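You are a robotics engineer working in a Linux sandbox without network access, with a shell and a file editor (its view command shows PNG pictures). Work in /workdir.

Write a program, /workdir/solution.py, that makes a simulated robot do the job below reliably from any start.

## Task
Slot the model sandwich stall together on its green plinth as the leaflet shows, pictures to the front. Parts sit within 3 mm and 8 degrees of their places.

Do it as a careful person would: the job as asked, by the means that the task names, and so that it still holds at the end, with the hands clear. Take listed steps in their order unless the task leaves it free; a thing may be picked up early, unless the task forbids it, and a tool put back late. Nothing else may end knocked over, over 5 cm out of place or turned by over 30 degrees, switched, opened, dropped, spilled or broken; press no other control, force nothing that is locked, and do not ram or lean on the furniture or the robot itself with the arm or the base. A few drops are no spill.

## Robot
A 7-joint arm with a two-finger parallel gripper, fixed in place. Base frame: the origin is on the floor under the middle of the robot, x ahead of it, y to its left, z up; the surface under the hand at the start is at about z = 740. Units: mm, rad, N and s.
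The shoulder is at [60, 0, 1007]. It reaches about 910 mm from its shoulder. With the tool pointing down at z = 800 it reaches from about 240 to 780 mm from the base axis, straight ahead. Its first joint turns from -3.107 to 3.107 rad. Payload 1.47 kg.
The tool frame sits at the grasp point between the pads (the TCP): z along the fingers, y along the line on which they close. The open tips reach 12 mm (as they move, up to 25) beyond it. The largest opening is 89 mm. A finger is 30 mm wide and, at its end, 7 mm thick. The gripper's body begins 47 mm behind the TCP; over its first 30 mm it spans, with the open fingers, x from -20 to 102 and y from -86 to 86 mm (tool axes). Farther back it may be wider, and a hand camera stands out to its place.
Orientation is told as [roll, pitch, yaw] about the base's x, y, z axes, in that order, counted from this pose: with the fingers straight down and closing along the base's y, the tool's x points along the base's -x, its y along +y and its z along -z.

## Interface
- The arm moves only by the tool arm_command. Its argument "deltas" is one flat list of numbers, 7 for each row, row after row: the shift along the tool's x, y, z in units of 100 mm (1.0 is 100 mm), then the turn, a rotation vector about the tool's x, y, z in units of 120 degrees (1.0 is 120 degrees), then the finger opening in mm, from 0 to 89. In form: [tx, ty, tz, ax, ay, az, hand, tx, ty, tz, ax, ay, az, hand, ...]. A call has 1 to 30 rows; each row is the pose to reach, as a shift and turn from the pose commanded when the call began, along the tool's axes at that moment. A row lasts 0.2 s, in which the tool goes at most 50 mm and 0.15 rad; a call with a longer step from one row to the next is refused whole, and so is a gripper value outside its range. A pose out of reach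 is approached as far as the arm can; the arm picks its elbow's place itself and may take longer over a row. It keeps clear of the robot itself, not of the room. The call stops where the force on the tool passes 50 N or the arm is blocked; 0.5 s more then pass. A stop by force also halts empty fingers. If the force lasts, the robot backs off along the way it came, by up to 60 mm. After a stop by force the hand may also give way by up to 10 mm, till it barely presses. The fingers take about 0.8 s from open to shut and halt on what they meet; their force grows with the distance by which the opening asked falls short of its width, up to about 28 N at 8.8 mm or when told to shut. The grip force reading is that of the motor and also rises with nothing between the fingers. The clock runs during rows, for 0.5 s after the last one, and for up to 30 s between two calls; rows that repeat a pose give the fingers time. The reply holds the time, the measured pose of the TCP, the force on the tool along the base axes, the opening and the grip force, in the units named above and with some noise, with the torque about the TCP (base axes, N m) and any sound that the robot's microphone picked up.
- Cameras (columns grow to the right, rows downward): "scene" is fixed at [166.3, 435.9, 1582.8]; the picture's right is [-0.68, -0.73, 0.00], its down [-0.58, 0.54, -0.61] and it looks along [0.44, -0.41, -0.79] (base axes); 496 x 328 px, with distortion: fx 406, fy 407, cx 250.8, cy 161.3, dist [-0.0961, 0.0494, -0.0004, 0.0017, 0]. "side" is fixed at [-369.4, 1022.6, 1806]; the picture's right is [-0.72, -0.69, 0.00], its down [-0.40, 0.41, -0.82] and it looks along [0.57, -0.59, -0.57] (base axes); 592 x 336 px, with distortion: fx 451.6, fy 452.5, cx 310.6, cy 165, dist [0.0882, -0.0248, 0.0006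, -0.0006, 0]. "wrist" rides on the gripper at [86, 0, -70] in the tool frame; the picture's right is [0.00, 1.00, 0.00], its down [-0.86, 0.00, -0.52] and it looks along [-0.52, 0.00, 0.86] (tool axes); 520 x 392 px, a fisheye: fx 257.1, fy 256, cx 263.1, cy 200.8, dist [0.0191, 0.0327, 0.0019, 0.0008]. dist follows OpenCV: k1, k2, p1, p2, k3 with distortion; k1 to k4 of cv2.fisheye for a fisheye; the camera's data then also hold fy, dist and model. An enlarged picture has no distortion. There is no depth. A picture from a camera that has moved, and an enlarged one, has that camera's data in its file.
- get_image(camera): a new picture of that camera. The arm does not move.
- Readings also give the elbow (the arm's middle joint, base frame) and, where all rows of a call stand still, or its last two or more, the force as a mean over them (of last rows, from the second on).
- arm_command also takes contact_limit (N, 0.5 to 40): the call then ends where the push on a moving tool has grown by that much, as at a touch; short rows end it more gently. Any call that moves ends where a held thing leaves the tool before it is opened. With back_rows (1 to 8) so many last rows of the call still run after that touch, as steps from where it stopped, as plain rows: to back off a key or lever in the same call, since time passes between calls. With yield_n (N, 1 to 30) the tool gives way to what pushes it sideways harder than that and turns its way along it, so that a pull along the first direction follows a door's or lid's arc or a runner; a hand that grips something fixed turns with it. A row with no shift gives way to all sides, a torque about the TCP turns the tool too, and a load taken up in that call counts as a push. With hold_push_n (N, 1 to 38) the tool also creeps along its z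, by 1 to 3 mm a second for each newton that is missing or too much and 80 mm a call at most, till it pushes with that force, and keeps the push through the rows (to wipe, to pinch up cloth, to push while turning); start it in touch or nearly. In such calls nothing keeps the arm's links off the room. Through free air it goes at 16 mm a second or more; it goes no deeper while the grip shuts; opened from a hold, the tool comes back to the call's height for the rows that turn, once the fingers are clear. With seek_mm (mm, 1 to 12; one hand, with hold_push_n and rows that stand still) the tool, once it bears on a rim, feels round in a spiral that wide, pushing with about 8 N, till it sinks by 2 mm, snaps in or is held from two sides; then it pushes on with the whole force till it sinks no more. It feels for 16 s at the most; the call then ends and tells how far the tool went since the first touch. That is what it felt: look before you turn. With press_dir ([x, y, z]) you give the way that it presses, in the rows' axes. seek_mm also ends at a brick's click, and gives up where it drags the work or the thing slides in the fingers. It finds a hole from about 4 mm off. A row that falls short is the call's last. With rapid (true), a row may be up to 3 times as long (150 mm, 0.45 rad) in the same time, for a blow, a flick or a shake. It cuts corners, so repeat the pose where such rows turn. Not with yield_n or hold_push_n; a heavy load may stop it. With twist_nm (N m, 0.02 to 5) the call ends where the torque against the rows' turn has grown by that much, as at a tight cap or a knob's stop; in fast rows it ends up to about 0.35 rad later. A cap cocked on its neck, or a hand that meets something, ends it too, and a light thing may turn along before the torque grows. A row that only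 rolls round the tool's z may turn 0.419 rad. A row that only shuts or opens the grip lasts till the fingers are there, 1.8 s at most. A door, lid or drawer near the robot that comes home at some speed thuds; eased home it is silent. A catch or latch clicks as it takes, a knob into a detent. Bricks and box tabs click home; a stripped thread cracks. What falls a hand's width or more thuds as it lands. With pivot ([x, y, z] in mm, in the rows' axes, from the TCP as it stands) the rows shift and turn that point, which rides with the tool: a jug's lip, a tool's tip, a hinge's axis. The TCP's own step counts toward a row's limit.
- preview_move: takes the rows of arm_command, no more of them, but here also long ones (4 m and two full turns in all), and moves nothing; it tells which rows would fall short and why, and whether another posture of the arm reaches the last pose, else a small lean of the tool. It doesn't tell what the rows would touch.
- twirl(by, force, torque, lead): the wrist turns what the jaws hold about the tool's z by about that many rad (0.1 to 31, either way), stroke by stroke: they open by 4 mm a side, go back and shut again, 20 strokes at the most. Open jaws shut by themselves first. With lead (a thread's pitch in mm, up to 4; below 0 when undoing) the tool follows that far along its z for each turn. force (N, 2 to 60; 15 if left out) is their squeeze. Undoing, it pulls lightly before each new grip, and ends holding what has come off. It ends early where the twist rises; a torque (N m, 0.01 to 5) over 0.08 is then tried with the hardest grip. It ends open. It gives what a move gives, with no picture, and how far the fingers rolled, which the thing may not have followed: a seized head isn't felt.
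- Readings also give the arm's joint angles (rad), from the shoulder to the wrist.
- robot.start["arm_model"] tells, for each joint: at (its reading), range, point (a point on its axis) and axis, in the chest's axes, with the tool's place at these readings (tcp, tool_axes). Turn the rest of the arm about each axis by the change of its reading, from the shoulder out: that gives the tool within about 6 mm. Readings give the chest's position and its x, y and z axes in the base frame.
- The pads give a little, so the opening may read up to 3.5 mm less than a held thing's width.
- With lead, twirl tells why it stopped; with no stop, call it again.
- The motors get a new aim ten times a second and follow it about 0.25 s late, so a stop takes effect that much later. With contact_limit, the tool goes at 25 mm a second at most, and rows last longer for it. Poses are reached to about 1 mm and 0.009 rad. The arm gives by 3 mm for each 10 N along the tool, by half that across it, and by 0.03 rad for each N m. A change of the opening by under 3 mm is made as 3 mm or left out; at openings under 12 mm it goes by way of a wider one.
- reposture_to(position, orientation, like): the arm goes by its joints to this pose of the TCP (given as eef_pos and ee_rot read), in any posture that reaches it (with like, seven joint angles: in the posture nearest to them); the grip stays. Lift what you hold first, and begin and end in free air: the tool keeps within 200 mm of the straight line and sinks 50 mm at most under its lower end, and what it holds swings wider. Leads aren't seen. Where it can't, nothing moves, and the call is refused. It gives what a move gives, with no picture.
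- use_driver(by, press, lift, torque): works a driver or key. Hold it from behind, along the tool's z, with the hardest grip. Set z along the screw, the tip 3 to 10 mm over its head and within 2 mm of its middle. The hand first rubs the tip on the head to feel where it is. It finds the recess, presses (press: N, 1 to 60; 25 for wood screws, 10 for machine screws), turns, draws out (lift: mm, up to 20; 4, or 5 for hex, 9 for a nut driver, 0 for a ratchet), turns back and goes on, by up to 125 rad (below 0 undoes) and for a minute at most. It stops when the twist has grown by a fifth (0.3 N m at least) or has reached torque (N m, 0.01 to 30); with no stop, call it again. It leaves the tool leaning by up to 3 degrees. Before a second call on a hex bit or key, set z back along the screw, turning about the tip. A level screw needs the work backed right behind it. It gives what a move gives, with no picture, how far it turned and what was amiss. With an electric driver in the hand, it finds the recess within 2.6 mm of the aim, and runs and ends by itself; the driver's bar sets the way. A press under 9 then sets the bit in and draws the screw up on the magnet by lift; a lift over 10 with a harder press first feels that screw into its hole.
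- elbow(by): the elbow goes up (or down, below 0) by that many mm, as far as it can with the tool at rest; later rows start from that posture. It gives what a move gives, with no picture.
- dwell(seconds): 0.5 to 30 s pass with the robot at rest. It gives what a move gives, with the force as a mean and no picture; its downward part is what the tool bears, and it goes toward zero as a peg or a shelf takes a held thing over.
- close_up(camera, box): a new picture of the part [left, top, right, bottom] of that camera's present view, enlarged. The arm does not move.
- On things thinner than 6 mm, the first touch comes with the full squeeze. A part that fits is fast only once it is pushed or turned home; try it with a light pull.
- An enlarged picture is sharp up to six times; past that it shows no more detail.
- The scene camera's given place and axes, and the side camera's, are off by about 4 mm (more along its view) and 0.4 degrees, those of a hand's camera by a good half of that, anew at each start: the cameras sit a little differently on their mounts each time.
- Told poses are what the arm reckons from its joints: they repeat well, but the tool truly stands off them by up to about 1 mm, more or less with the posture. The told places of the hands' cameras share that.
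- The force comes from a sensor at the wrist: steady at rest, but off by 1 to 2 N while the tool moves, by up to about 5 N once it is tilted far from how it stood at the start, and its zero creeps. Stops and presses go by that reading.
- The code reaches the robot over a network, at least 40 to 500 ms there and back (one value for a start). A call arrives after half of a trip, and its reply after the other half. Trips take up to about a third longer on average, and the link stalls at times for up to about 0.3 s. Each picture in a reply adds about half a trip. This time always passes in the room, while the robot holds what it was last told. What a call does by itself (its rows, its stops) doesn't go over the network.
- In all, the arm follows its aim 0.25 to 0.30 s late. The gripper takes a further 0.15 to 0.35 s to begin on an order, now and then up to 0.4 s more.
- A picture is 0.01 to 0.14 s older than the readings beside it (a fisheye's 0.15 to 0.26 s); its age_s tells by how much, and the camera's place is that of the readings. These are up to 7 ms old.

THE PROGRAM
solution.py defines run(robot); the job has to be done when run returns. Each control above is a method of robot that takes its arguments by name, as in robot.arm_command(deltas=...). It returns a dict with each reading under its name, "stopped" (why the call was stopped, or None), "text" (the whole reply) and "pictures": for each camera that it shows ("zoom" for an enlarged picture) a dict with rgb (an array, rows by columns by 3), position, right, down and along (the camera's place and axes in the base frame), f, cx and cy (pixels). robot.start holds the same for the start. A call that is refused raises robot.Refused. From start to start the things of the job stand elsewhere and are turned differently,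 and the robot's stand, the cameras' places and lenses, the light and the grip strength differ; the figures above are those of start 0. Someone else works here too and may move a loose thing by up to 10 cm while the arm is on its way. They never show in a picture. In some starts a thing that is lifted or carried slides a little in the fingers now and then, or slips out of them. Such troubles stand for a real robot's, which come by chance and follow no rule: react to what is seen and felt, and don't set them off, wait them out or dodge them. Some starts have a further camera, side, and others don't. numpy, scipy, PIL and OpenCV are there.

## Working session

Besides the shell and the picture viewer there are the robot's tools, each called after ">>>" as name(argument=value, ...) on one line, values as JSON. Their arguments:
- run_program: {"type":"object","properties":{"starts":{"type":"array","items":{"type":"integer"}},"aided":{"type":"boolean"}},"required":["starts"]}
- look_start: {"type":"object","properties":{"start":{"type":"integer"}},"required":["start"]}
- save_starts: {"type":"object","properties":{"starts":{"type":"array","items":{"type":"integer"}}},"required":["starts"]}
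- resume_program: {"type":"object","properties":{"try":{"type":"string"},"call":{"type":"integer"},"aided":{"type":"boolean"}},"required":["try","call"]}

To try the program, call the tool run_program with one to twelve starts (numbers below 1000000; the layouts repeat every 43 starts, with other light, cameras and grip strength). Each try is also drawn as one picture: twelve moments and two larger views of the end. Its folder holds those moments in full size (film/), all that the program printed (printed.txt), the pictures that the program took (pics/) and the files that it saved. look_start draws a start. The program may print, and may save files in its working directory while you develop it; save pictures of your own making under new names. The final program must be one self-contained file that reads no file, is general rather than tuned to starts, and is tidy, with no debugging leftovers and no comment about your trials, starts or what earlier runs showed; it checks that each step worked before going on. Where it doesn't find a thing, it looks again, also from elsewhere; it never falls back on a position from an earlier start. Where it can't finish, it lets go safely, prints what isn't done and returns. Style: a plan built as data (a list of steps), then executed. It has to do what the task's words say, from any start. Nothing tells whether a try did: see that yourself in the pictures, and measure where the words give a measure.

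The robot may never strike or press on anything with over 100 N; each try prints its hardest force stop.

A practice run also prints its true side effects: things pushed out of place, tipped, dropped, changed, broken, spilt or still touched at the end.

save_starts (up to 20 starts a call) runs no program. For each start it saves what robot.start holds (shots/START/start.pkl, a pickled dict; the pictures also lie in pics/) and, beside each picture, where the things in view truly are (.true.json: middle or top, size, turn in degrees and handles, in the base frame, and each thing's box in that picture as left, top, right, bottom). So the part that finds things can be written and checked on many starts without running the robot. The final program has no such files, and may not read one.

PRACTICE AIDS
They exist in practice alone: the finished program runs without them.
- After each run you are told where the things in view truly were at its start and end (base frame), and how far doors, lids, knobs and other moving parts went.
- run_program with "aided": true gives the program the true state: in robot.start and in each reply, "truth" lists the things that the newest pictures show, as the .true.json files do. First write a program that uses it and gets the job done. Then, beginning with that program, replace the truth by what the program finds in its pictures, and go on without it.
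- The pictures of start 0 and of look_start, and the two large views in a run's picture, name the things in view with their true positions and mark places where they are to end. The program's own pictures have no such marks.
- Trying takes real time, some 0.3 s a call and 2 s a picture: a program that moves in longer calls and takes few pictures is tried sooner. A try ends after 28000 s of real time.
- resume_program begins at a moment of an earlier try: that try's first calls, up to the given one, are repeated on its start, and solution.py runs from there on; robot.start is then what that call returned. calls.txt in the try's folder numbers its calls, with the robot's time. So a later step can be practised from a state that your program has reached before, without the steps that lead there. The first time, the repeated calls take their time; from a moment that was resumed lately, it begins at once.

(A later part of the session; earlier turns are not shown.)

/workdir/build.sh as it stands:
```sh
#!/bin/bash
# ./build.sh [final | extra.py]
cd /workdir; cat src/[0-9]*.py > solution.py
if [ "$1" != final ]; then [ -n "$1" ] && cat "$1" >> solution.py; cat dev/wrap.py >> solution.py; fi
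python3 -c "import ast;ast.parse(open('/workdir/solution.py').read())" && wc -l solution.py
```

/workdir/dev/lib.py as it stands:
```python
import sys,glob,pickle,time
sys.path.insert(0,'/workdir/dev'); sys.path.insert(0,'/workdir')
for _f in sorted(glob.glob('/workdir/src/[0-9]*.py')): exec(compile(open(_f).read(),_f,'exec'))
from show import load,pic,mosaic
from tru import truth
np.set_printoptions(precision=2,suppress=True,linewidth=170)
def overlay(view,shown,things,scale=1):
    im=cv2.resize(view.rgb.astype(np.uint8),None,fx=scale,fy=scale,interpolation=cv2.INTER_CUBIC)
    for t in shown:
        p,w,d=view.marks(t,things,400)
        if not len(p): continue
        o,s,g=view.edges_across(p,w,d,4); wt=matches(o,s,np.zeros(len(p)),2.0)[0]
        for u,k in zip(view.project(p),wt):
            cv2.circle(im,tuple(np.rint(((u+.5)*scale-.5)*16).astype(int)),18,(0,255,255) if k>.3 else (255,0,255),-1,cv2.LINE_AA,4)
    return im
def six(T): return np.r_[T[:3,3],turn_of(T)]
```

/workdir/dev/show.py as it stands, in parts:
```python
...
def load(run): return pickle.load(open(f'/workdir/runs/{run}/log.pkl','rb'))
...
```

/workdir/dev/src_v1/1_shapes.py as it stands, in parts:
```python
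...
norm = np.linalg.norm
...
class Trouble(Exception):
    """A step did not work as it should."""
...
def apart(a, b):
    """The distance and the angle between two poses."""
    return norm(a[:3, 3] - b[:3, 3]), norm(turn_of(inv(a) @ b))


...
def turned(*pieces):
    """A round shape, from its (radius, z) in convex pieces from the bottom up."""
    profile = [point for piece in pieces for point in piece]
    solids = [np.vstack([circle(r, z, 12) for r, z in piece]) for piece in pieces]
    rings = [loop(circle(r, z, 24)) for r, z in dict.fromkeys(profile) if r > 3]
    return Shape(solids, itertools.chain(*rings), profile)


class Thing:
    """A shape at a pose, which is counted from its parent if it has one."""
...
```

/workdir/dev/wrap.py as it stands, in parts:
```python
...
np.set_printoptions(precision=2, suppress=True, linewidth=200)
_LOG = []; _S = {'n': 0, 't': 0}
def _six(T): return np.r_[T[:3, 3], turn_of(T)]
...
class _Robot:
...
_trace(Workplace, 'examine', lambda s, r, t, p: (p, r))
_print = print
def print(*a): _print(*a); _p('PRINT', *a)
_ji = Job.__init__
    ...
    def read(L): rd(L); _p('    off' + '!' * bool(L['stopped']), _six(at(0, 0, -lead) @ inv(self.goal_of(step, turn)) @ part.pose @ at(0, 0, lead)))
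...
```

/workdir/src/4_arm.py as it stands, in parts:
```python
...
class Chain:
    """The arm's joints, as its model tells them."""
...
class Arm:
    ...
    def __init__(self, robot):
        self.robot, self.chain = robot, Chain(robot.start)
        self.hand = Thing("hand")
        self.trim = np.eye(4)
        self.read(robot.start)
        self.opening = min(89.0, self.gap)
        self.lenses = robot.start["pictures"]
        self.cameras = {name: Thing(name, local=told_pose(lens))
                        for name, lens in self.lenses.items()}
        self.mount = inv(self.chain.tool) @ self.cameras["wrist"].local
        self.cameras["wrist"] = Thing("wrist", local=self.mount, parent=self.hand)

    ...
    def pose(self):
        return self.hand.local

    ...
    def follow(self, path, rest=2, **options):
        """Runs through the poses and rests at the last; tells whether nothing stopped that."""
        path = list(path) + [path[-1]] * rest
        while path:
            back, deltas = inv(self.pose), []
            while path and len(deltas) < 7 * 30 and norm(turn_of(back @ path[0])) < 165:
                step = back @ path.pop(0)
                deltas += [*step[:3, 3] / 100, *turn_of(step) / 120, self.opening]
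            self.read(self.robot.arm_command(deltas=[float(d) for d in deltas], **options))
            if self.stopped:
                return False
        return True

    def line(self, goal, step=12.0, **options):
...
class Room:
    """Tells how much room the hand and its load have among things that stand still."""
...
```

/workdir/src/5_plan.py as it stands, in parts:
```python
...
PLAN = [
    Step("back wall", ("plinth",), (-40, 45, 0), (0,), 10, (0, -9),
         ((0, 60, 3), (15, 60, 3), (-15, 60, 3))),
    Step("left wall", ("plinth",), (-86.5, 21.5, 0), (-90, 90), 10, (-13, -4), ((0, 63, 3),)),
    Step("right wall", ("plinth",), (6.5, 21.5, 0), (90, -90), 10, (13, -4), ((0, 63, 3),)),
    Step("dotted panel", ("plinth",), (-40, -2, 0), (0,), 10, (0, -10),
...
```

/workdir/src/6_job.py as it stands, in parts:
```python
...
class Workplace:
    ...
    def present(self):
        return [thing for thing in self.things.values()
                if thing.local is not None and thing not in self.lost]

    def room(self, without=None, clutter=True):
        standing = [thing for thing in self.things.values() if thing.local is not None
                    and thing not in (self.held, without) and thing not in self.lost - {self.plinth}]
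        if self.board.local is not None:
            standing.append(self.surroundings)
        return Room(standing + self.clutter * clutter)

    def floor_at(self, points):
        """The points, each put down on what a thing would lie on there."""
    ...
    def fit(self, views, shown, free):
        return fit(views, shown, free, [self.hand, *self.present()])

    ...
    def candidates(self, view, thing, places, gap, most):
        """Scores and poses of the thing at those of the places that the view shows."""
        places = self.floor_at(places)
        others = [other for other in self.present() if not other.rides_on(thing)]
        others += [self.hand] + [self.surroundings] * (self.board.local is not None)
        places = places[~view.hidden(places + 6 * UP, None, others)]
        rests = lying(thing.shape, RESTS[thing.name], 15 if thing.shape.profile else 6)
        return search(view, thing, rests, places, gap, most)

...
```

>>> run_program(starts=[8,26,21], aided=true)

```text
start 8: the program crashed; ended at 0 s after 0 calls; force stops 0; side effects: none; picture: runs/016_start8/film.png
truly, at the start (base frame, mm): stall back wall middle [685.0, 315.0, 788.0], turned -90.0 degrees; stall side wall middle [600.0, 355.0, 791.0], turned -90.0 degrees; stall side wall middle [685.0, -125.0, 791.0], turned -90.0 degrees; dotted stall panel middle [600.0, -85.0, 770.0], turned -90.0 degrees; model chalkboard middle [515.0, -30.0, 771.0], turned -90.0 degrees; dark tree half middle [685.0, -50.0, 787.0], turned -90.0 degrees; stall counter middle [680.0, 40.0, 769.0], turned -90.0 degrees; striped stall roof middle [679.0, 167.0, 774.0], turned -90.0 degrees; stall sign middle [515.0, 315.0, 767.0], turned -90.0 degrees; pale tree half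 middle [600.0, 275.0, 780.0], turned -90.0 degrees; model table middle [528.0, -233.0, 758.0], turned -20.0 degrees; model parasol middle [469.0, -255.0, 772.0], turned -97.0 degrees
truly, at the end (base frame, mm): stall back wall middle [685.0, 315.0, 788.0], turned -90.0 degrees; stall side wall middle [600.0, 355.0, 791.0], turned -90.0 degrees; stall side wall middle [685.0, -125.0, 791.0], turned -90.0 degrees; dotted stall panel middle [600.0, -85.0, 770.0], turned -90.0 degrees; model chalkboard middle [515.0, -30.0, 771.0], turned -90.0 degrees; dark tree half middle [685.0, -50.0, 787.0], turned -90.0 degrees; stall counter middle [680.0, 40.0, 769.0], turned -90.0 degrees; striped stall roof middle [679.0, 167.0, 774.0], turned -90.0 degrees; stall sign middle [515.0, 315.0, 767.0], turned -90.0 degrees; pale tree half middle [600.0, 275.0, 780.0], turned -90.0 degrees; model table middle [528.0, -233.0, 758.0], turned -20.0 degrees; model parasol middle [469.0, -255.0, 772.0], turned -97.0 degrees
e'

calls 0 time 0 pics 0 cpu 1
Traceback (most recent call last):
  File "solution.py", line 1536, in run
    try: _run0(_Robot(robot))
         ~~~~~^^^^^^^^^^^^^^^
  File "solution.py", line 1449, in run
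    job.survey()
    ~~~~~~~~~~^^
  File "solution.py", line 1011, in survey
    self.find(plinth)
    ~~~~~~~~~^^^^^^^^
  File "solution.py", line 1510, in g
    _p('>>', name, *[getattr(x, 'part', getattr(x, 'name', '')) for x in a][:1]); t0 = _tm.process_time()
    ~~^^^^^^^^^^^^^^^^^^^^^^^^^^^^^^^^^^^^^^^^^^^^^^^^^^^^^^^^^^^^^^^^^^^^^^^^^^
  File "solution.py", line 1464, in _p
    with open('trace.txt', 'a') as f: print(f"[{_S['n']} {_S['t']:.0f}]", *a, file=f)
                                      ~~~~~^^^^^^^^^^^^^^^^^^^^^^^^^^^^^^^^^^^^^^^^^^
TypeError: print() got an unexpected keyword argument 'file'

During handling of the above exception, another exception occurred:

Traceback (most recent call last):
  File "solution.py", line 1537, in run
    except BaseException: _print(_tb.format_exc()[-300:]); _p(_tb.format_exc())
                                                           ~~^^^^^^^^^^^^^^^^^^
  File "solution.py", line 1464, in _p
    with open('trace.txt', 'a') as f: print(f"[{_S['n']} {_S['t']:.0f}]", *a, file=f)
                                      ~~~~~^^^^^^^^^^^^^^^^^^^^^^^^^^^^^^^^^^^^^^^^^^
TypeError: print() got an unexpected keyword argument 'file'

During handling of the above exception, another exception occurred:

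Traceback (most recent call last):
  File "solution.py", line 1539, in run
    _pk.dump(dict(fits=_LOG, views=_VIEWS), open('log.pkl', 'wb')); print('calls', _S['n'], 'time', _S['t'], 'pics', len(_VIEWS), 'cpu', round(_tm.process_time()))
                                                                    ~~~~~^^^^^^^^^^^^^^^^^^^^^^^^^^^^^^^^^^^^^^^^^^^^^^^^^^^^^^^^^^^^^^^^^^^^^^^^^^^^^^^^^^^^^^^^^^
  File "solution.py", line 1521, in print
    def print(*a): _print(*a); _p('PRINT', *a)
                               ~~^^^^^^^^^^^^^
  File "solution.py", line 1464, in _p
    with open('trace.txt', 'a') as f: print(f"[{_S['n']} {_S['t']:.0f}]", *a, file=f)
                                      ~~~~~^^^^^^^^^^^^^^^^^^^^^^^^^^^^^^^^^^^^^^^^^^
TypeError: print() got an unexpected keyword argument 'file'

start 26: the program crashed; ended at 0 s after 0 calls; force stops 0; side effects: none; picture: runs/016_start26/film.png
truly, at the start (base frame, mm): stall back wall middle [685.0, 315.0, 788.0], turned -90.0 degrees; stall side wall middle [600.0, 355.0, 791.0], turned -90.0 degrees; stall side wall middle [685.0, -125.0, 791.0], turned -90.0 degrees; dotted stall panel middle [600.0, -85.0, 770.0], turned -90.0 degrees; model chalkboard middle [515.0, -30.0, 771.0], turned -90.0 degrees; dark tree half middle [685.0, -50.0, 787.0], turned -90.0 degrees; stall counter middle [680.0, 40.0, 769.0], turned -90.0 degrees; striped stall roof middle [679.0, 167.0, 774.0], turned -90.0 degrees; stall sign middle [515.0, 315.0, 767.0], turned -90.0 degrees; pale tree half middle [600.0, 275.0, 780.0], turned -90.0 degrees; model table middle [369.0, 46.0, 753.0], turned -12.0 degrees; model parasol middle [509.0, -173.0, 765.0], turned -54.0 degrees; stall plinth middle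 [550.0, 115.0, 764.0], turned -90.0 degrees; stall parts board middle [595.0, 115.0, 756.0], turned -90.0 degrees
truly, at the end (base frame, mm): stall back wall middle [685.0, 315.0, 788.0], turned -90.0 degrees; stall side wall middle [600.0, 355.0, 791.0], turned -90.0 degrees; stall side wall middle [685.0, -125.0, 791.0], turned -90.0 degrees; dotted stall panel middle [600.0, -85.0, 770.0], turned -90.0 degrees; model chalkboard middle [515.0, -30.0, 771.0], turned -90.0 degrees; dark tree half middle [685.0, -50.0, 787.0], turned -90.0 degrees; stall counter middle [680.0, 40.0, 769.0], turned -90.0 degrees; striped stall roof middle [679.0, 167.0, 774.0], turned -90.0 degrees; stall sign middle [515.0, 315.0, 767.0], turned -90.0 degrees; pale tree half middle [600.0, 275.0, 780.0], turned -90.0 degrees; model table middle [369.0, 46.0, 753.0], turned -12.0 degrees; model parasol middle [509.0, -173.0, 765.0], turned -54.0 degrees; stall plinth middle [550.0, 115.0, 764.0], turned -90.0 degrees; stall parts board middle [595.0, 115.0, 756.0], turned -90.0 degrees
e'

calls 0 time 0 pics 0 cpu 0
Traceback (most recent call last):
  File "solution.py", line 1536, in run
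    try: _run0(_Robot(robot))
         ~~~~~^^^^^^^^^^^^^^^
  File "solution.py", line 1449, in run
    job.survey()
    ~~~~~~~~~~^^
  File "solution.py", line 1011, in survey
    self.find(plinth)
    ~~~~~~~~~^^^^^^^^
  File "solution.py", line 1510, in g
    _p('>>', name, *[getattr(x, 'part', getattr(x, 'name', '')) for x in a][:1]); t0 = _tm.process_time()
    ~~^^^^^^^^^^^^^^^^^^^^^^^^^^^^^^^^^^^^^^^^^^^^^^^^^^^^^^^^^^^^^^^^^^^^^^^^^^
  File "solution.py", line 1464, in _p
    with open('trace.txt', 'a') as f: print(f"[{_S['n']} {_S['t']:.0f}]", *a, file=f)
                                      ~~~~~^^^^^^^^^^^^^^^^^^^^^^^^^^^^^^^^^^^^^^^^^^
TypeError: print() got an unexpected keyword argument 'file'

During handling of the above exception, another exception occurred:

Traceback (most recent call last):
  File "solution.py", line 1537, in run
    except BaseException: _print(_tb.format_exc()[-300:]); _p(_tb.format_exc())
                                                           ~~^^^^^^^^^^^^^^^^^^
  File "solution.py", line 1464, in _p
    with open('trace.txt', 'a') as f: print(f"[{_S['n']} {_S['t']:.0f}]", *a, file=f)
                                      ~~~~~^^^^^^^^^^^^^^^^^^^^^^^^^^^^^^^^^^^^^^^^^^
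TypeError: print() got an unexpected keyword argument 'file'

During handling of the above exception, another exception occurred:

Traceback (most recent call last):
  File "solution.py", line 1539, in run
    _pk.dump(dict(fits=_LOG, views=_VIEWS), open('log.pkl', 'wb')); print('calls', _S['n'], 'time', _S['t'], 'pics', len(_VIEWS), 'cpu', round(_tm.process_time()))
                                                                    ~~~~~^^^^^^^^^^^^^^^^^^^^^^^^^^^^^^^^^^^^^^^^^^^^^^^^^^^^^^^^^^^^^^^^^^^^^^^^^^^^^^^^^^^^^^^^^^
  File "solution.py", line 1521, in print
    def print(*a): _print(*a); _p('PRINT', *a)
                               ~~^^^^^^^^^^^^^
  File "solution.py", line 1464, in _p
    with open('trace.txt', 'a') as f: print(f"[{_S['n']} {_S['t']:.0f}]", *a, file=f)
                                      ~~~~~^^^^^^^^^^^^^^^^^^^^^^^^^^^^^^^^^^^^^^^^^^
TypeError: print() got an unexpected keyword argument 'file'

start 21: the program crashed; ended at 0 s after 0 calls; force stops 0; side effects: none; picture: runs/016_start21/film.png
truly, at the start (base frame, mm): stall back wall middle [685.0, 415.0, 788.0], turned -90.0 degrees; stall side wall middle [600.0, 455.0, 791.0], turned -90.0 degrees; stall side wall middle [685.0, -25.0, 791.0], turned -90.0 degrees; dotted stall panel middle [600.0, 15.0, 770.0], turned -90.0 degrees; model chalkboard middle [515.0, 70.0, 771.0], turned -90.0 degrees; dark tree half middle [685.0, 50.0, 787.0], turned -90.0 degrees; stall counter middle [680.0, 140.0, 769.0], turned -90.0 degrees; striped stall roof middle [679.0, 267.0, 774.0], turned -90.0 degrees; stall sign middle [515.0, 415.0, 767.0], turned -90.0 degrees; pale tree half middle [600.0, 375.0, 780.0], turned -90.0 degrees; model table middle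 [515.0, 20.0, 764.0], turned -90.0 degrees; model parasol middle [498.0, -62.0, 765.0], turned 100.0 degrees; stall plinth middle [550.0, 215.0, 764.0], turned -90.0 degrees; stall parts board middle [595.0, 215.0, 756.0], turned -90.0 degrees
truly, at the end (base frame, mm): stall back wall middle [685.0, 415.0, 788.0], turned -90.0 degrees; stall side wall middle [600.0, 455.0, 791.0], turned -90.0 degrees; stall side wall middle [685.0, -25.0, 791.0], turned -90.0 degrees; dotted stall panel middle [600.0, 15.0, 770.0], turned -90.0 degrees; model chalkboard middle [515.0, 70.0, 771.0], turned -90.0 degrees; dark tree half middle [685.0, 50.0, 787.0], turned -90.0 degrees; stall counter middle [680.0, 140.0, 769.0], turned -90.0 degrees; striped stall roof middle [679.0, 267.0, 774.0], turned -90.0 degrees; stall sign middle [515.0, 415.0, 767.0], turned -90.0 degrees; pale tree half middle [600.0, 375.0, 780.0], turned -90.0 degrees; model table middle [515.0, 20.0, 764.0], turned -90.0 degrees; model parasol middle [498.0, -62.0, 765.0], turned 100.0 degrees; stall plinth middle [550.0, 215.0, 764.0], turned -90.0 degrees; stall parts board middle [595.0, 215.0, 756.0], turned -90.0 degrees
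e'

calls 0 time 0 pics 0 cpu 0
Traceback (most recent call last):
  File "solution.py", line 1536, in run
    try: _run0(_Robot(robot))
         ~~~~~^^^^^^^^^^^^^^^
  File "solution.py", line 1449, in run
    job.survey()
    ~~~~~~~~~~^^
  File "solution.py", line 1011, in survey
    self.find(plinth)
    ~~~~~~~~~^^^^^^^^
  File "solution.py", line 1510, in g
    _p('>>', name, *[getattr(x, 'part', getattr(x, 'name', '')) for x in a][:1]); t0 = _tm.process_time()
    ~~^^^^^^^^^^^^^^^^^^^^^^^^^^^^^^^^^^^^^^^^^^^^^^^^^^^^^^^^^^^^^^^^^^^^^^^^^^
  File "solution.py", line 1464, in _p
    with open('trace.txt', 'a') as f: print(f"[{_S['n']} {_S['t']:.0f}]", *a, file=f)
                                      ~~~~~^^^^^^^^^^^^^^^^^^^^^^^^^^^^^^^^^^^^^^^^^^
TypeError: print() got an unexpected keyword argument 'file'

During handling of the above exception, another exception occurred:

Traceback (most recent call last):
  File "solution.py", line 1537, in run
    except BaseException: _print(_tb.format_exc()[-300:]); _p(_tb.format_exc())
                                                           ~~^^^^^^^^^^^^^^^^^^
  File "solution.py", line 1464, in _p
    with open('trace.txt', 'a') as f: print(f"[{_S['n']} {_S['t']:.0f}]", *a, file=f)
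                                      ~~~~~^^^^^^^^^^^^^^^^^^^^^^^^^^^^^^^^^^^^^^^^^^
TypeError: print() got an unexpected keyword argument 'file'

During handling of the above exception, another exception occurred:

Traceback (most recent call last):
  File "solution.py", line 1539, in run
    _pk.dump(dict(fits=_LOG, views=_VIEWS), open('log.pkl', 'wb')); print('calls', _S['n'], 'time', _S['t'], 'pics', len(_VIEWS), 'cpu', round(_tm.process_time()))
                                                                    ~~~~~^^^^^^^^^^^^^^^^^^^^^^^^^^^^^^^^^^^^^^^^^^^^^^^^^^^^^^^^^^^^^^^^^^^^^^^^^^^^^^^^^^^^^^^^^^
  File "solution.py", line 1521, in print
    def print(*a): _print(*a); _p('PRINT', *a)
                               ~~^^^^^^^^^^^^^
  File "solution.py", line 1464, in _p
    with open('trace.txt', 'a') as f: print(f"[{_S['n']} {_S['t']:.0f}]", *a, file=f)
                                      ~~~~~^^^^^^^^^^^^^^^^^^^^^^^^^^^^^^^^^^^^^^^^^^
TypeError: print() got an unexpected keyword argument 'file'
```

```bash
cd /workdir && python3 - <<'E'
s=open('dev/wrap.py').read()
s=s.replace("""_LOG = []; _S""","""_print = print
_LOG = []; _S""").replace("""as f: print(f"[{""","""as f: _print(f"[{""").replace("_print = print\ndef print","def print")
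open('dev/wrap.py','w').write(s)
E
./build.sh; python3 -m pyflakes solution.py 2>/dev/null | head
```

```text
1539 solution.py
```

>>> run_program(starts=[8], aided=true)

```text
start 8: the program ran to its end; ended at 160 s after 63 calls; force stops 0; side effects: none; picture: runs/017_start8/film.png
truly, at the start (base frame, mm): stall back wall middle [685.0, 315.0, 788.0], turned -90.0 degrees; stall side wall middle [600.0, 355.0, 791.0], turned -90.0 degrees; stall side wall middle [685.0, -125.0, 791.0], turned -90.0 degrees; dotted stall panel middle [600.0, -85.0, 770.0], turned -90.0 degrees; model chalkboard middle [515.0, -30.0, 771.0], turned -90.0 degrees; dark tree half middle [685.0, -50.0, 787.0], turned -90.0 degrees; stall counter middle [680.0, 40.0, 769.0], turned -90.0 degrees; striped stall roof middle [679.0, 167.0, 774.0], turned -90.0 degrees; stall sign middle [515.0, 315.0, 767.0], turned -90.0 degrees; pale tree half middle [600.0, 275.0, 780.0], turned -90.0 degrees; model table middle [528.0, -233.0, 758.0], turned -20.0 degrees; model parasol middle [469.0, -255.0, 772.0], turned -97.0 degrees
truly, at the end (base frame, mm): stall back wall middle [685.0, 315.0, 788.0], turned -90.0 degrees; stall side wall middle [600.0, 355.0, 791.0], turned -90.0 degrees; stall side wall middle [685.0, -125.0, 791.0], turned -90.0 degrees; dotted stall panel middle [600.0, -85.0, 770.0], turned -90.0 degrees; model chalkboard middle [515.0, -30.0, 771.0], turned -90.0 degrees; dark tree half middle [685.0, -50.0, 787.0], turned -90.0 degrees; stall counter middle [680.0, 40.0, 769.0], turned -90.0 degrees; striped stall roof middle [679.0, 167.0, 774.0], turned -90.0 degrees; stall sign middle [515.0, 315.0, 767.0], turned -90.0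 degrees; pale tree half middle [600.0, 275.0, 780.0], turned -90.0 degrees; model table middle [528.0, -233.0, 758.0], turned -20.0 degrees; model parasol middle [469.0, -255.0, 772.0], turned -97.0 degrees; stall plinth middle [550.0, 115.0, 764.0], turned -90.0 degrees
] += 1; L = f(**k)
                      ~^^^^^
    return self._answer()
           ~~~~~~~~~~~~^^
Refused: row 1 steps farther than a row can; nothing moved

calls 63 time 159.3 pics 28 cpu 38
```

```bash
cd /workdir && grep -v "@" runs/017_start8/trace.txt | cut -c1-190 | head -90; grep "@" runs/017_start8/trace.txt | tail -4 | cut -c1-250
```

```text
[0 0] >> find plinth
[2 4] >> examine plinth
[4 11]   fit#0 v[1] q=0.73 plinth:[ 0.62 -0.87  2.31  0.    0.    0.02]
[4 11]   fit#1 v[1] q=0.74 plinth:[-3.26 -3.99  2.31  0.    0.   -5.95]
[4 11]   fit#2 v[1] q=0.73 plinth:[-3.09  2.26  2.31  0.    0.    6.  ]
[4 11]   fit#3 v[1] q=0.47 plinth:[2.8  0.87 2.38 0.   0.   0.02]
[4 11] << examine (array([548.76, 113.3 , 764.  ]), True) cpu 1.2
[4 11] << find (array([550.  , 114.75, 766.31]), 0, 0) cpu 5.4
[4 11] >> calibrate
[9 22]    TRUTH table true[ 528. -233.  758.] y-20.0 t180 err[-12.8 152.7   8.7]; parasol true[ 469. -255.  772.] y-97.0 t144 err[ 46.2 116.7  12.8]
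[9 22]   fit#4 v[2] q=1.00 plinth:[ 1.55  0.28  0.    0.    0.   -0.04] wrist:[-0.    0.    3.16  0.    0.    0.  ]
[9 22]   fit#5 v[2] q=1.00 plinth:[-0.12  0.08  0.    0.    0.    0.  ] wrist:[-0.08  0.06  0.12  0.06  0.03  0.02]
[11 28]    TRUTH table true[ 528. -233.  758.] y-20.0 t180 err[-12.8 152.7   8.7]; parasol true[ 469. -255.  772.] y-97.0 t144 err[ 46.2 116.7  12.8]
[11 28]   fit#6 v[3] q=1.00 plinth:[-0.8  -1.71  0.    0.    0.    0.06] wrist:[-0.   -0.    0.09  0.    0.    0.  ]
[11 28]   fit#7 v[2, 3] q=1.00 plinth:[-0.43  1.25  0.    0.    0.   -0.04] wrist:[-0.58 -0.78 -0.58  0.08  0.03  0.02]
[13 33]    TRUTH table true[ 528. -233.  758.] y-20.0 t180 err[-12.8 152.7   8.7]; parasol true[ 469. -255.  772.] y-97.0 t144 err[ 46.2 116.7  12.8]
[13 33]   fit#8 v[4] q=1.00 plinth:[-0.12  0.38  0.    0.    0.   -0.01] wrist:[0.   0.   0.03 0.   0.   0.  ]
[13 33]   fit#9 v[2, 3, 4] q=1.00 plinth:[ 0.1  -0.21  0.    0.    0.    0.01] wrist:[ 0.12 -0.12 -0.06 -0.01  0.    0.01]
[13 33] << calibrate (array([-0.54, -0.83,  2.76,  0.13,  0.06,  0.05]), array([550.07, 114.57, 771.4 ,   0.  ,   0.  , -89.96])) cpu 1.6
[16 42]    TRUTH table true[ 528. -233.  758.] y-20.0 t180 err[-12.8 152.5   5.8]; parasol true[ 469. -255.  772.] y-97.0 t144 err[ 46.2 116.5   9.9]
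[18 46]    TRUTH table true[ 528. -233.  758.] y-20.0 t180 err[-12.8 152.5   5.8]; parasol true[ 469. -255.  772.] y-97.0 t144 err[ 46.2 116.5   9.9]
[18 46]   fit#10 v[5, 6] q=1.00 board:[ 0.04 -0.58  0.    0.    0.   -0.06]
[18 46]   fit#11 v[5, 6] q=1.00 board:[-0. -0.  0.  0.  0.  0.]
[19 46]    TRUTH table true[ 528. -233.  758.] y-20.0 t180 err[-13.6 152.6   5.8]; parasol true[ 469. -255.  772.] y-97.0 t144 err[ 45.4 116.6   9.9]
[19 46]   fit#12 v[7] q=0.96 scene:[ 0.39 -0.01  5.24 -0.16  0.3   0.14]
[19 46]   fit#13 v[7] q=0.97 scene:[-0.06 -0.01  0.27 -0.01  0.    0.01]
[21 52]    TRUTH table true[ 528. -233.  758.] y-20.0 t180 err[-13.6 152.6   5.8]; parasol true[ 469. -255.  772.] y-97.0 t144 err[ 45.4 116.6   9.9]
[21 52]   fit#14 v[8] q=0.03 table:[-0.   -0.03 -0.01 -0.03  0.14 -0.  ]
[23 54]    TRUTH table true[ 528. -233.  758.] y-20.0 t180 err[-13.6 152.6   5.8]; parasol true[ 469. -255.  772.] y-97.0 t144 err[ 45.4 116.6   9.9]
[23 54]   fit#15 v[9] q=0.01 parasol:[-0.69 -0.89  0.01  0.28 -0.28 -0.  ]
[23 54] >> find table
[25 57] >> examine table
[27 63]   fit#16 v[11] q=0.60 table:[-0.55 -0.85 -1.47  0.02 -0.2   0.39]
[27 63]   fit#17 v[11] q=0.24 table:[ 0.93  1.23  0.02 -3.92  1.77  0.13]
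[27 63]   fit#18 v[11] q=0.21 table:[-0.95  0.49  1.92  5.36  0.13  0.05]
[27 63]   fit#19 v[11] q=0.24 table:[ 1.4  -0.7   2.94  3.38  0.28 -0.  ]
[27 63] << examine (array([ 526.43, -236.41,  757.75]), False) cpu 0.9
[27 63] >> examine table
[29 68]   fit#20 v[12] q=0.20 table:[-0.47  0.55 -0.58 -0.06 -4.12  0.07]
[29 68]   fit#21 v[12] q=0.39 table:[-0.04 -0.45  0.87 -6.66 -5.46  0.09]
[29 68]   fit#22 v[12] q=0.22 table:[ 0.81  3.14 -2.18  4.72  0.3  -0.04]
[29 68]   fit#23 v[12] q=0.29 table:[ 1.95 -2.12  0.45  3.74  6.32  0.  ]
[29 68] << examine (array([ 634.43, -356.41,  753.32]), False) cpu 1.2
[29 68] >> examine table
[31 72]   fit#24 v[13] q=0.19 table:[-0.02 -1.06  1.41 -0.33 -0.92  0.09]
[31 72]   fit#25 v[13] q=0.19 table:[-0.5   0.35  0.83 -1.31  1.72  0.19]
[31 72]   fit#26 v[13] q=0.25 table:[-0.72 -0.04  1.81 -6.49 -2.24  0.02]
[31 72]   fit#27 v[13] q=0.16 table:[ 1.08  0.32  4.04  5.02 -2.17 -0.04]
[31 72] << examine (array([ 554.43, -284.41,  753.32]), False) cpu 1.1
[33 77] >> examine table
[35 82]   fit#28 v[15] q=0.60 table:[-0.17 -0.3  -1.23  0.04 -0.19 -0.01]
[35 82]   fit#29 v[15] q=0.22 table:[-0.31  0.52  0.7   1.01 -3.51  0.01]
[35 82]   fit#30 v[15] q=0.27 table:[ 2.25  1.44 -1.24 -3.07  0.66 -0.19]
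[35 82]   fit#31 v[15] q=0.25 table:[-0.04 -1.22  3.07  7.7  -1.23 -0.16]
[35 82] << examine (array([ 528.  , -234.  ,  757.75]), False) cpu 1.1
[35 82] >> examine table
[37 87]   fit#32 v[16] q=0.13 table:[-0.02  0.37  0.27 -3.02  2.93  0.05]
[37 87]   fit#33 v[16] q=0.26 table:[ 0.94 -0.96 -0.09  2.19 -0.31 -0.01]
[37 87]   fit#34 v[16] q=0.15 table:[1.81 0.68 9.14 1.14 7.35 0.1 ]
[37 87]   fit#35 v[16] q=0.45 table:[ 0.93  3.91  0.45  6.93 -4.76 -0.02]
[37 87] << examine (array([ 732.  , -118.  ,  753.32]), False) cpu 1.2
[37 87] >> examine table
[40 97]   fit#36 v[17] q=0.24 table:[-0.09  0.33  8.72 -2.99  5.62  0.  ]
[40 97]   fit#37 v[17] q=0.15 table:[-0.37  0.75  0.29 -3.28  3.15 -0.02]
[40 97]   fit#38 v[17] q=0.14 table:[ 0.98 -0.03  0.42  5.27 -0.35 -0.28]
[40 97]   fit#39 v[17] q=0.19 table:[-0.61  1.03 -0.58  0.53  3.61  0.09]
[40 97] << examine (array([ 660.  , -354.  ,  753.32]), False) cpu 1.3
[43 106] >> examine table
[45 112]   fit#40 v[19] q=0.60 table:[ 0.07 -0.32 -1.31  0.   -0.16 -0.2 ]
[45 112]   fit#41 v[19] q=0.23 table:[ 1.68  0.9  -1.59 -2.18  1.13 -0.06]
[45 112]   fit#42 v[19] q=0.27 table:[ 0.07 -1.78  2.5   5.48 -2.02 -0.04]
[45 112]   fit#43 v[19] q=0.21 table:[ 1.8  -1.02  1.83 -0.04  1.67  0.02]
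[45 112] << examine (array([ 530.  , -234.  ,  757.75]), False) cpu 1.1
[45 112] >> examine table
[47 117]   fit#44 v[20] q=0.29 table:[ 0.88 -0.54  0.38  7.35 -3.59  0.04]
[47 117]   fit#45 v[20] q=0.23 table:[-0.41  0.18  4.8   5.12 -1.02 -0.08]
[47 117]   fit#46 v[20] q=0.14 table:[-0.34 -0.13  6.78 -1.39  1.4   0.  ]
[47 117]   fit#47 v[20] q=0.18 table:[ 1.48  0.86  0.53  3.76  2.97 -0.06]
[47 117] << examine (array([ 646.  , -346.  ,  753.32]), False) cpu 1.2
[47 117] >> examine table
[49 122]   fit#48 v[21] q=0.22 table:[ 0.84 -0.62  1.92  6.56  0.11  0.06]
[49 122]   fit#49 v[21] q=0.28 table:[-0.43  3.48  0.29 10.1  -0.45  0.  ]
[49 122]   fit#50 v[21] q=0.22 table:[ 0.47  0.39 -1.02 10.41 -9.88  0.04]
[49 122]   fit#51 v[21] q=0.29 table:[-0.3  -0.31  0.71 10.32 10.12  0.02]
[49 122] << examine (array([466.  ,  26.  , 769.32]), False) cpu 1.3
[51 127] >> examine table
[53 133]   fit#52 v[23] q=0.36 table:[ 0.09  1.85 -1.5   4.91 -1.14  0.01]
[53 133]   fit#53 v[23] q=0.32 table:[-1.03  0.03 -0.42  2.53  3.98 -0.04]
[53 133]   fit#54 v[23] q=0.25 table:[-0.56  0.27 -1.67 10.59  0.45 -0.05]
[53 133]   fit#55 v[23] q=0.23 table:[-0.84  0.8   1.17  7.34  0.05 -0.01]
[56 142] @arm 11 [583.5  92.2 917.8] [  0.    0.1 -89.8] F [0.  0.5 0.3] g 0.0 21.7  
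[58 147] @arm 9 [390.5  99.7 988. ] [  0.1   0.1 -90.2] F [0.4 0.7 0.1] g 0.0 22.1  
[60 154] @arm 13 [ 169.2 -120.   944.9] [ -0.5   0.  -90.1] F [0.3 0.7 0.5] g 0.0 21.7  
[62 159] @arm 27 [171.1 -36.7 953. ] [  -0.3    0.4 -160.5] F [0.3 0.9 0.3] g 0.0 21.5  out of reach, approached as far as the arm can: row 13 (row 13: the arm would meet the robot's body; short by 6.0 mm and 0.105 rad)
```

```bash
cd /workdir/dev && python3 rv.py 017 3 480 0 v10 16 v11 v22 v26; grep -v "@" ../runs/017_start8/trace.txt | cut -c1-190 | tail -32 | grep -v fit#
```

```text
    self.find(part)
    ~~~~~~~~~^^^^^^
  File "solution.py", line 1512, in g
    r = f(self, *a, **k)
  File "solution.py", line 1085, in find
    if score > 0.2 and self.examine(thing, apply(guess, thing.shape.centre)):
                       ~~~~~~~~~~~~^^^^^^^^^^^^^^^^^^^^^^^^^^^^^^^^^^^^^^^^^
  File "solution.py", line 1512, in g
    r = f(self, *a, **k)
  File "solution.py", line 1093, in examine
    if not self.go_and_see(point, 170 + 0.8 * reach):
           ~~~~~~~~~~~~~~~^^^^^^^^^^^^^^^^^^^^^^^^^^
  File "solution.py", line 1001, in go_and_see
    if room.left(goal, self.arm.gap, self.held) > 12 and self.travel(goal):
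                                                         ~~~~~~~~~~~^^^^^^
  File "solution.py", line 989, in travel
    if not arm.follow(rows):
           ~~~~~~~~~~^^^^^^
  File "solution.py", line 764, in follow
    self.read(self.robot.arm_command(deltas=[float(d) for d in deltas], **options))
              ~~~~~~~~~~~~~~~~~~~~~~^^^^^^^^^^^^^^^^^^^^^^^^^^^^^^^^^^^^^^^^^^^^^^
  File "solution.py", line 1499, in call
    _S['n'] += 1; L = f(**k)
                      ~^^^^^
    return self._answer()
           ~~~~~~~~~~~~^^
Refused: row 1 steps farther than a row can; nothing moved

[63 159] PRINT calls 63 time 159.3 pics 28 cpu 38
```

View /workdir/m.png

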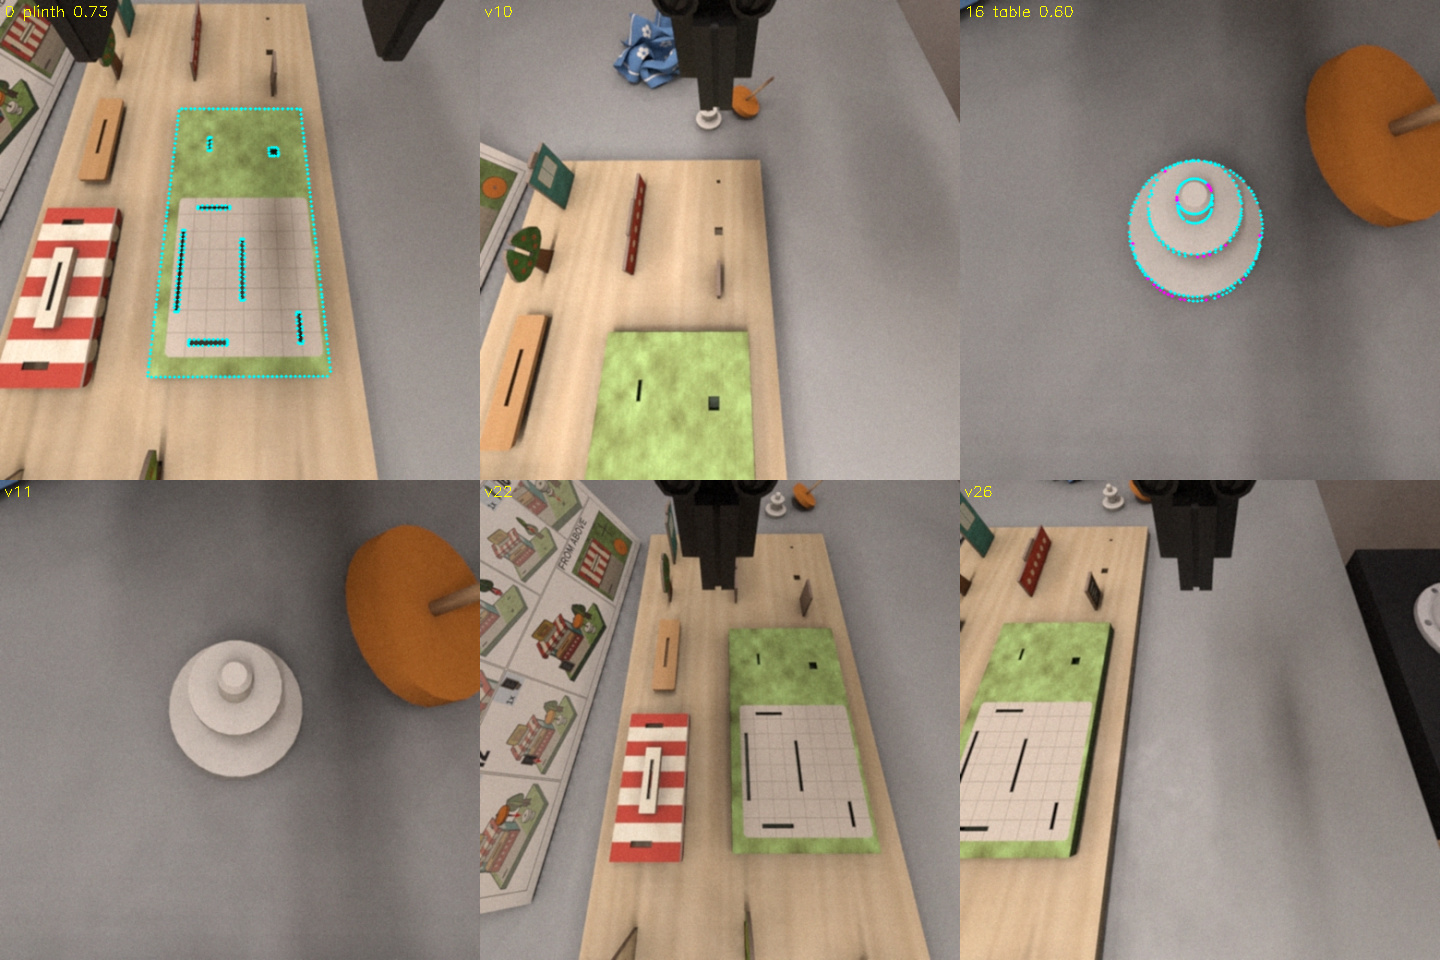

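```bash
cd /workdir && python3 - <<'E'
s=open('src/6_job.py').read()
s=s.replace("""        return fit(views, shown, free, [self.hand, *self.present()])""","""        return fit(views, shown, free, list(dict.fromkeys([self.hand, *self.present(), *shown])))""")
s=s.replace("""        return Room(standing + self.clutter * clutter)""","""        return Room([self.arm.base, *standing, *self.clutter * clutter])""")
s=s.replace("""            if not arm.follow(rows):
                raise Trouble(f"the arm stopped on its way ({arm.stopped})")
""","""            if not arm.follow(rows):
                if arm.stopped:
                    raise Trouble(f"the arm stopped on its way ({arm.stopped})")
                return False
""")
s=s.replace("""        places = self.floor_at(places)
        others = [other""","""        places = self.floor_at(places[norm(places[:, :2], axis=1) > 260])
        others = [other""")
open('src/6_job.py','w').write(s)
s=open('src/4_arm.py').read()
s=s.replace("""                step = back @ path.pop(0)
""","""                goal = path.pop(0)
                step = back @ goal
""").replace("""            if self.stopped:
                return False
        return True
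""","""            if self.stopped or max(np.divide(apart(self.pose, goal), (15, 4))) > 1:
                return False
        return True
""").replace("tells whether nothing stopped that.","tells whether it got there.")
s=s.replace("""        self.hand = Thing("hand")
""","""        self.hand = Thing("hand")
        self.base = Thing("base", turned([(100, -400), (100, 150)]), pose(self.chain.points[1]))
""")
open('src/4_arm.py','w').write(s)
E
python3 - <<'E'
import sys; sys.path.insert(0,'/workdir/dev')
from lib import *
st=pickle.load(open('/workdir/shots/8/start.pkl','rb')); print(Chain(st).points)
E
cat > dev/only.py <<'E'

PLAN[:] = [s for s in PLAN if s.part in ("table", "parasol")]
E
./build.sh dev/only.py
```

```text
[[  60.      0.02 1007.1 ]
 [  60.      0.02 1007.1 ]
 [  -9.15 -129.8  1260.5 ]
 [  12.54  -89.89 1286.9 ]
 [ 179.11  218.07 1314.  ]
 [ 179.11  218.07 1314.  ]
 [ 215.19  284.89 1217.  ]]
1545 solution.py
```

>>> run_program(starts=[8], aided=true)

```text
start 8: the program ran to its end; ended at 417 s after 143 calls; force stops 0; side effects: none; picture: runs/018_start8/film.png
truly, at the start (base frame, mm): stall back wall middle [685.0, 315.0, 788.0], turned -90.0 degrees; stall side wall middle [600.0, 355.0, 791.0], turned -90.0 degrees; stall side wall middle [685.0, -125.0, 791.0], turned -90.0 degrees; dotted stall panel middle [600.0, -85.0, 770.0], turned -90.0 degrees; model chalkboard middle [515.0, -30.0, 771.0], turned -90.0 degrees; dark tree half middle [685.0, -50.0, 787.0], turned -90.0 degrees; stall counter middle [680.0, 40.0, 769.0], turned -90.0 degrees; striped stall roof middle [679.0, 167.0, 774.0], turned -90.0 degrees; stall sign middle [515.0, 315.0, 767.0], turned -90.0 degrees; pale tree half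 middle [600.0, 275.0, 780.0], turned -90.0 degrees; model table middle [528.0, -233.0, 758.0], turned -20.0 degrees; model parasol middle [469.0, -255.0, 772.0], turned -97.0 degrees
truly, at the end (base frame, mm): stall back wall middle [685.0, 315.0, 788.0], turned -90.0 degrees; stall side wall middle [600.0, 355.0, 791.0], turned -90.0 degrees; stall side wall middle [685.0, -125.0, 791.0], turned -90.0 degrees; dotted stall panel middle [600.0, -85.0, 770.0], turned -90.0 degrees; model chalkboard middle [515.0, -30.0, 771.0], turned -90.0 degrees; dark tree half middle [685.0, -50.0, 787.0], turned -90.0 degrees; stall counter middle [680.0, 40.0, 769.0], turned -90.0 degrees; striped stall roof middle [679.0, 167.0, 774.0], turned -90.0 degrees; stall sign middle [515.0, 315.0, 767.0], turned -90.0 degrees; pale tree half middle [600.0, 275.0, 780.0], turned -90.0 degrees; model table middle [519.0, 57.0, 780.0], turned 22.0 degrees; model parasol middle [519.0, 57.0, 817.0], turned -153.0 degrees; stall plinth middle [550.0, 115.0, 764.0], turned -90.0 degrees; stall parts board middle [595.0, 115.0, 756.0], turned -90.0 degrees; stall leaflet middle [856.0, 39.0, 873.0], turned -95.0 degrees
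table: the arm stopped on its way (stopped in row 26: the held thing left the tool; the commanded pose is now the measured one)
parasol: the arm stopped on its way (stopped in row 8: the held thing left the tool; the commanded pose is now the measured one)
The stall is complete.
calls 143 time 416.7 pics 50 cpu 73
```

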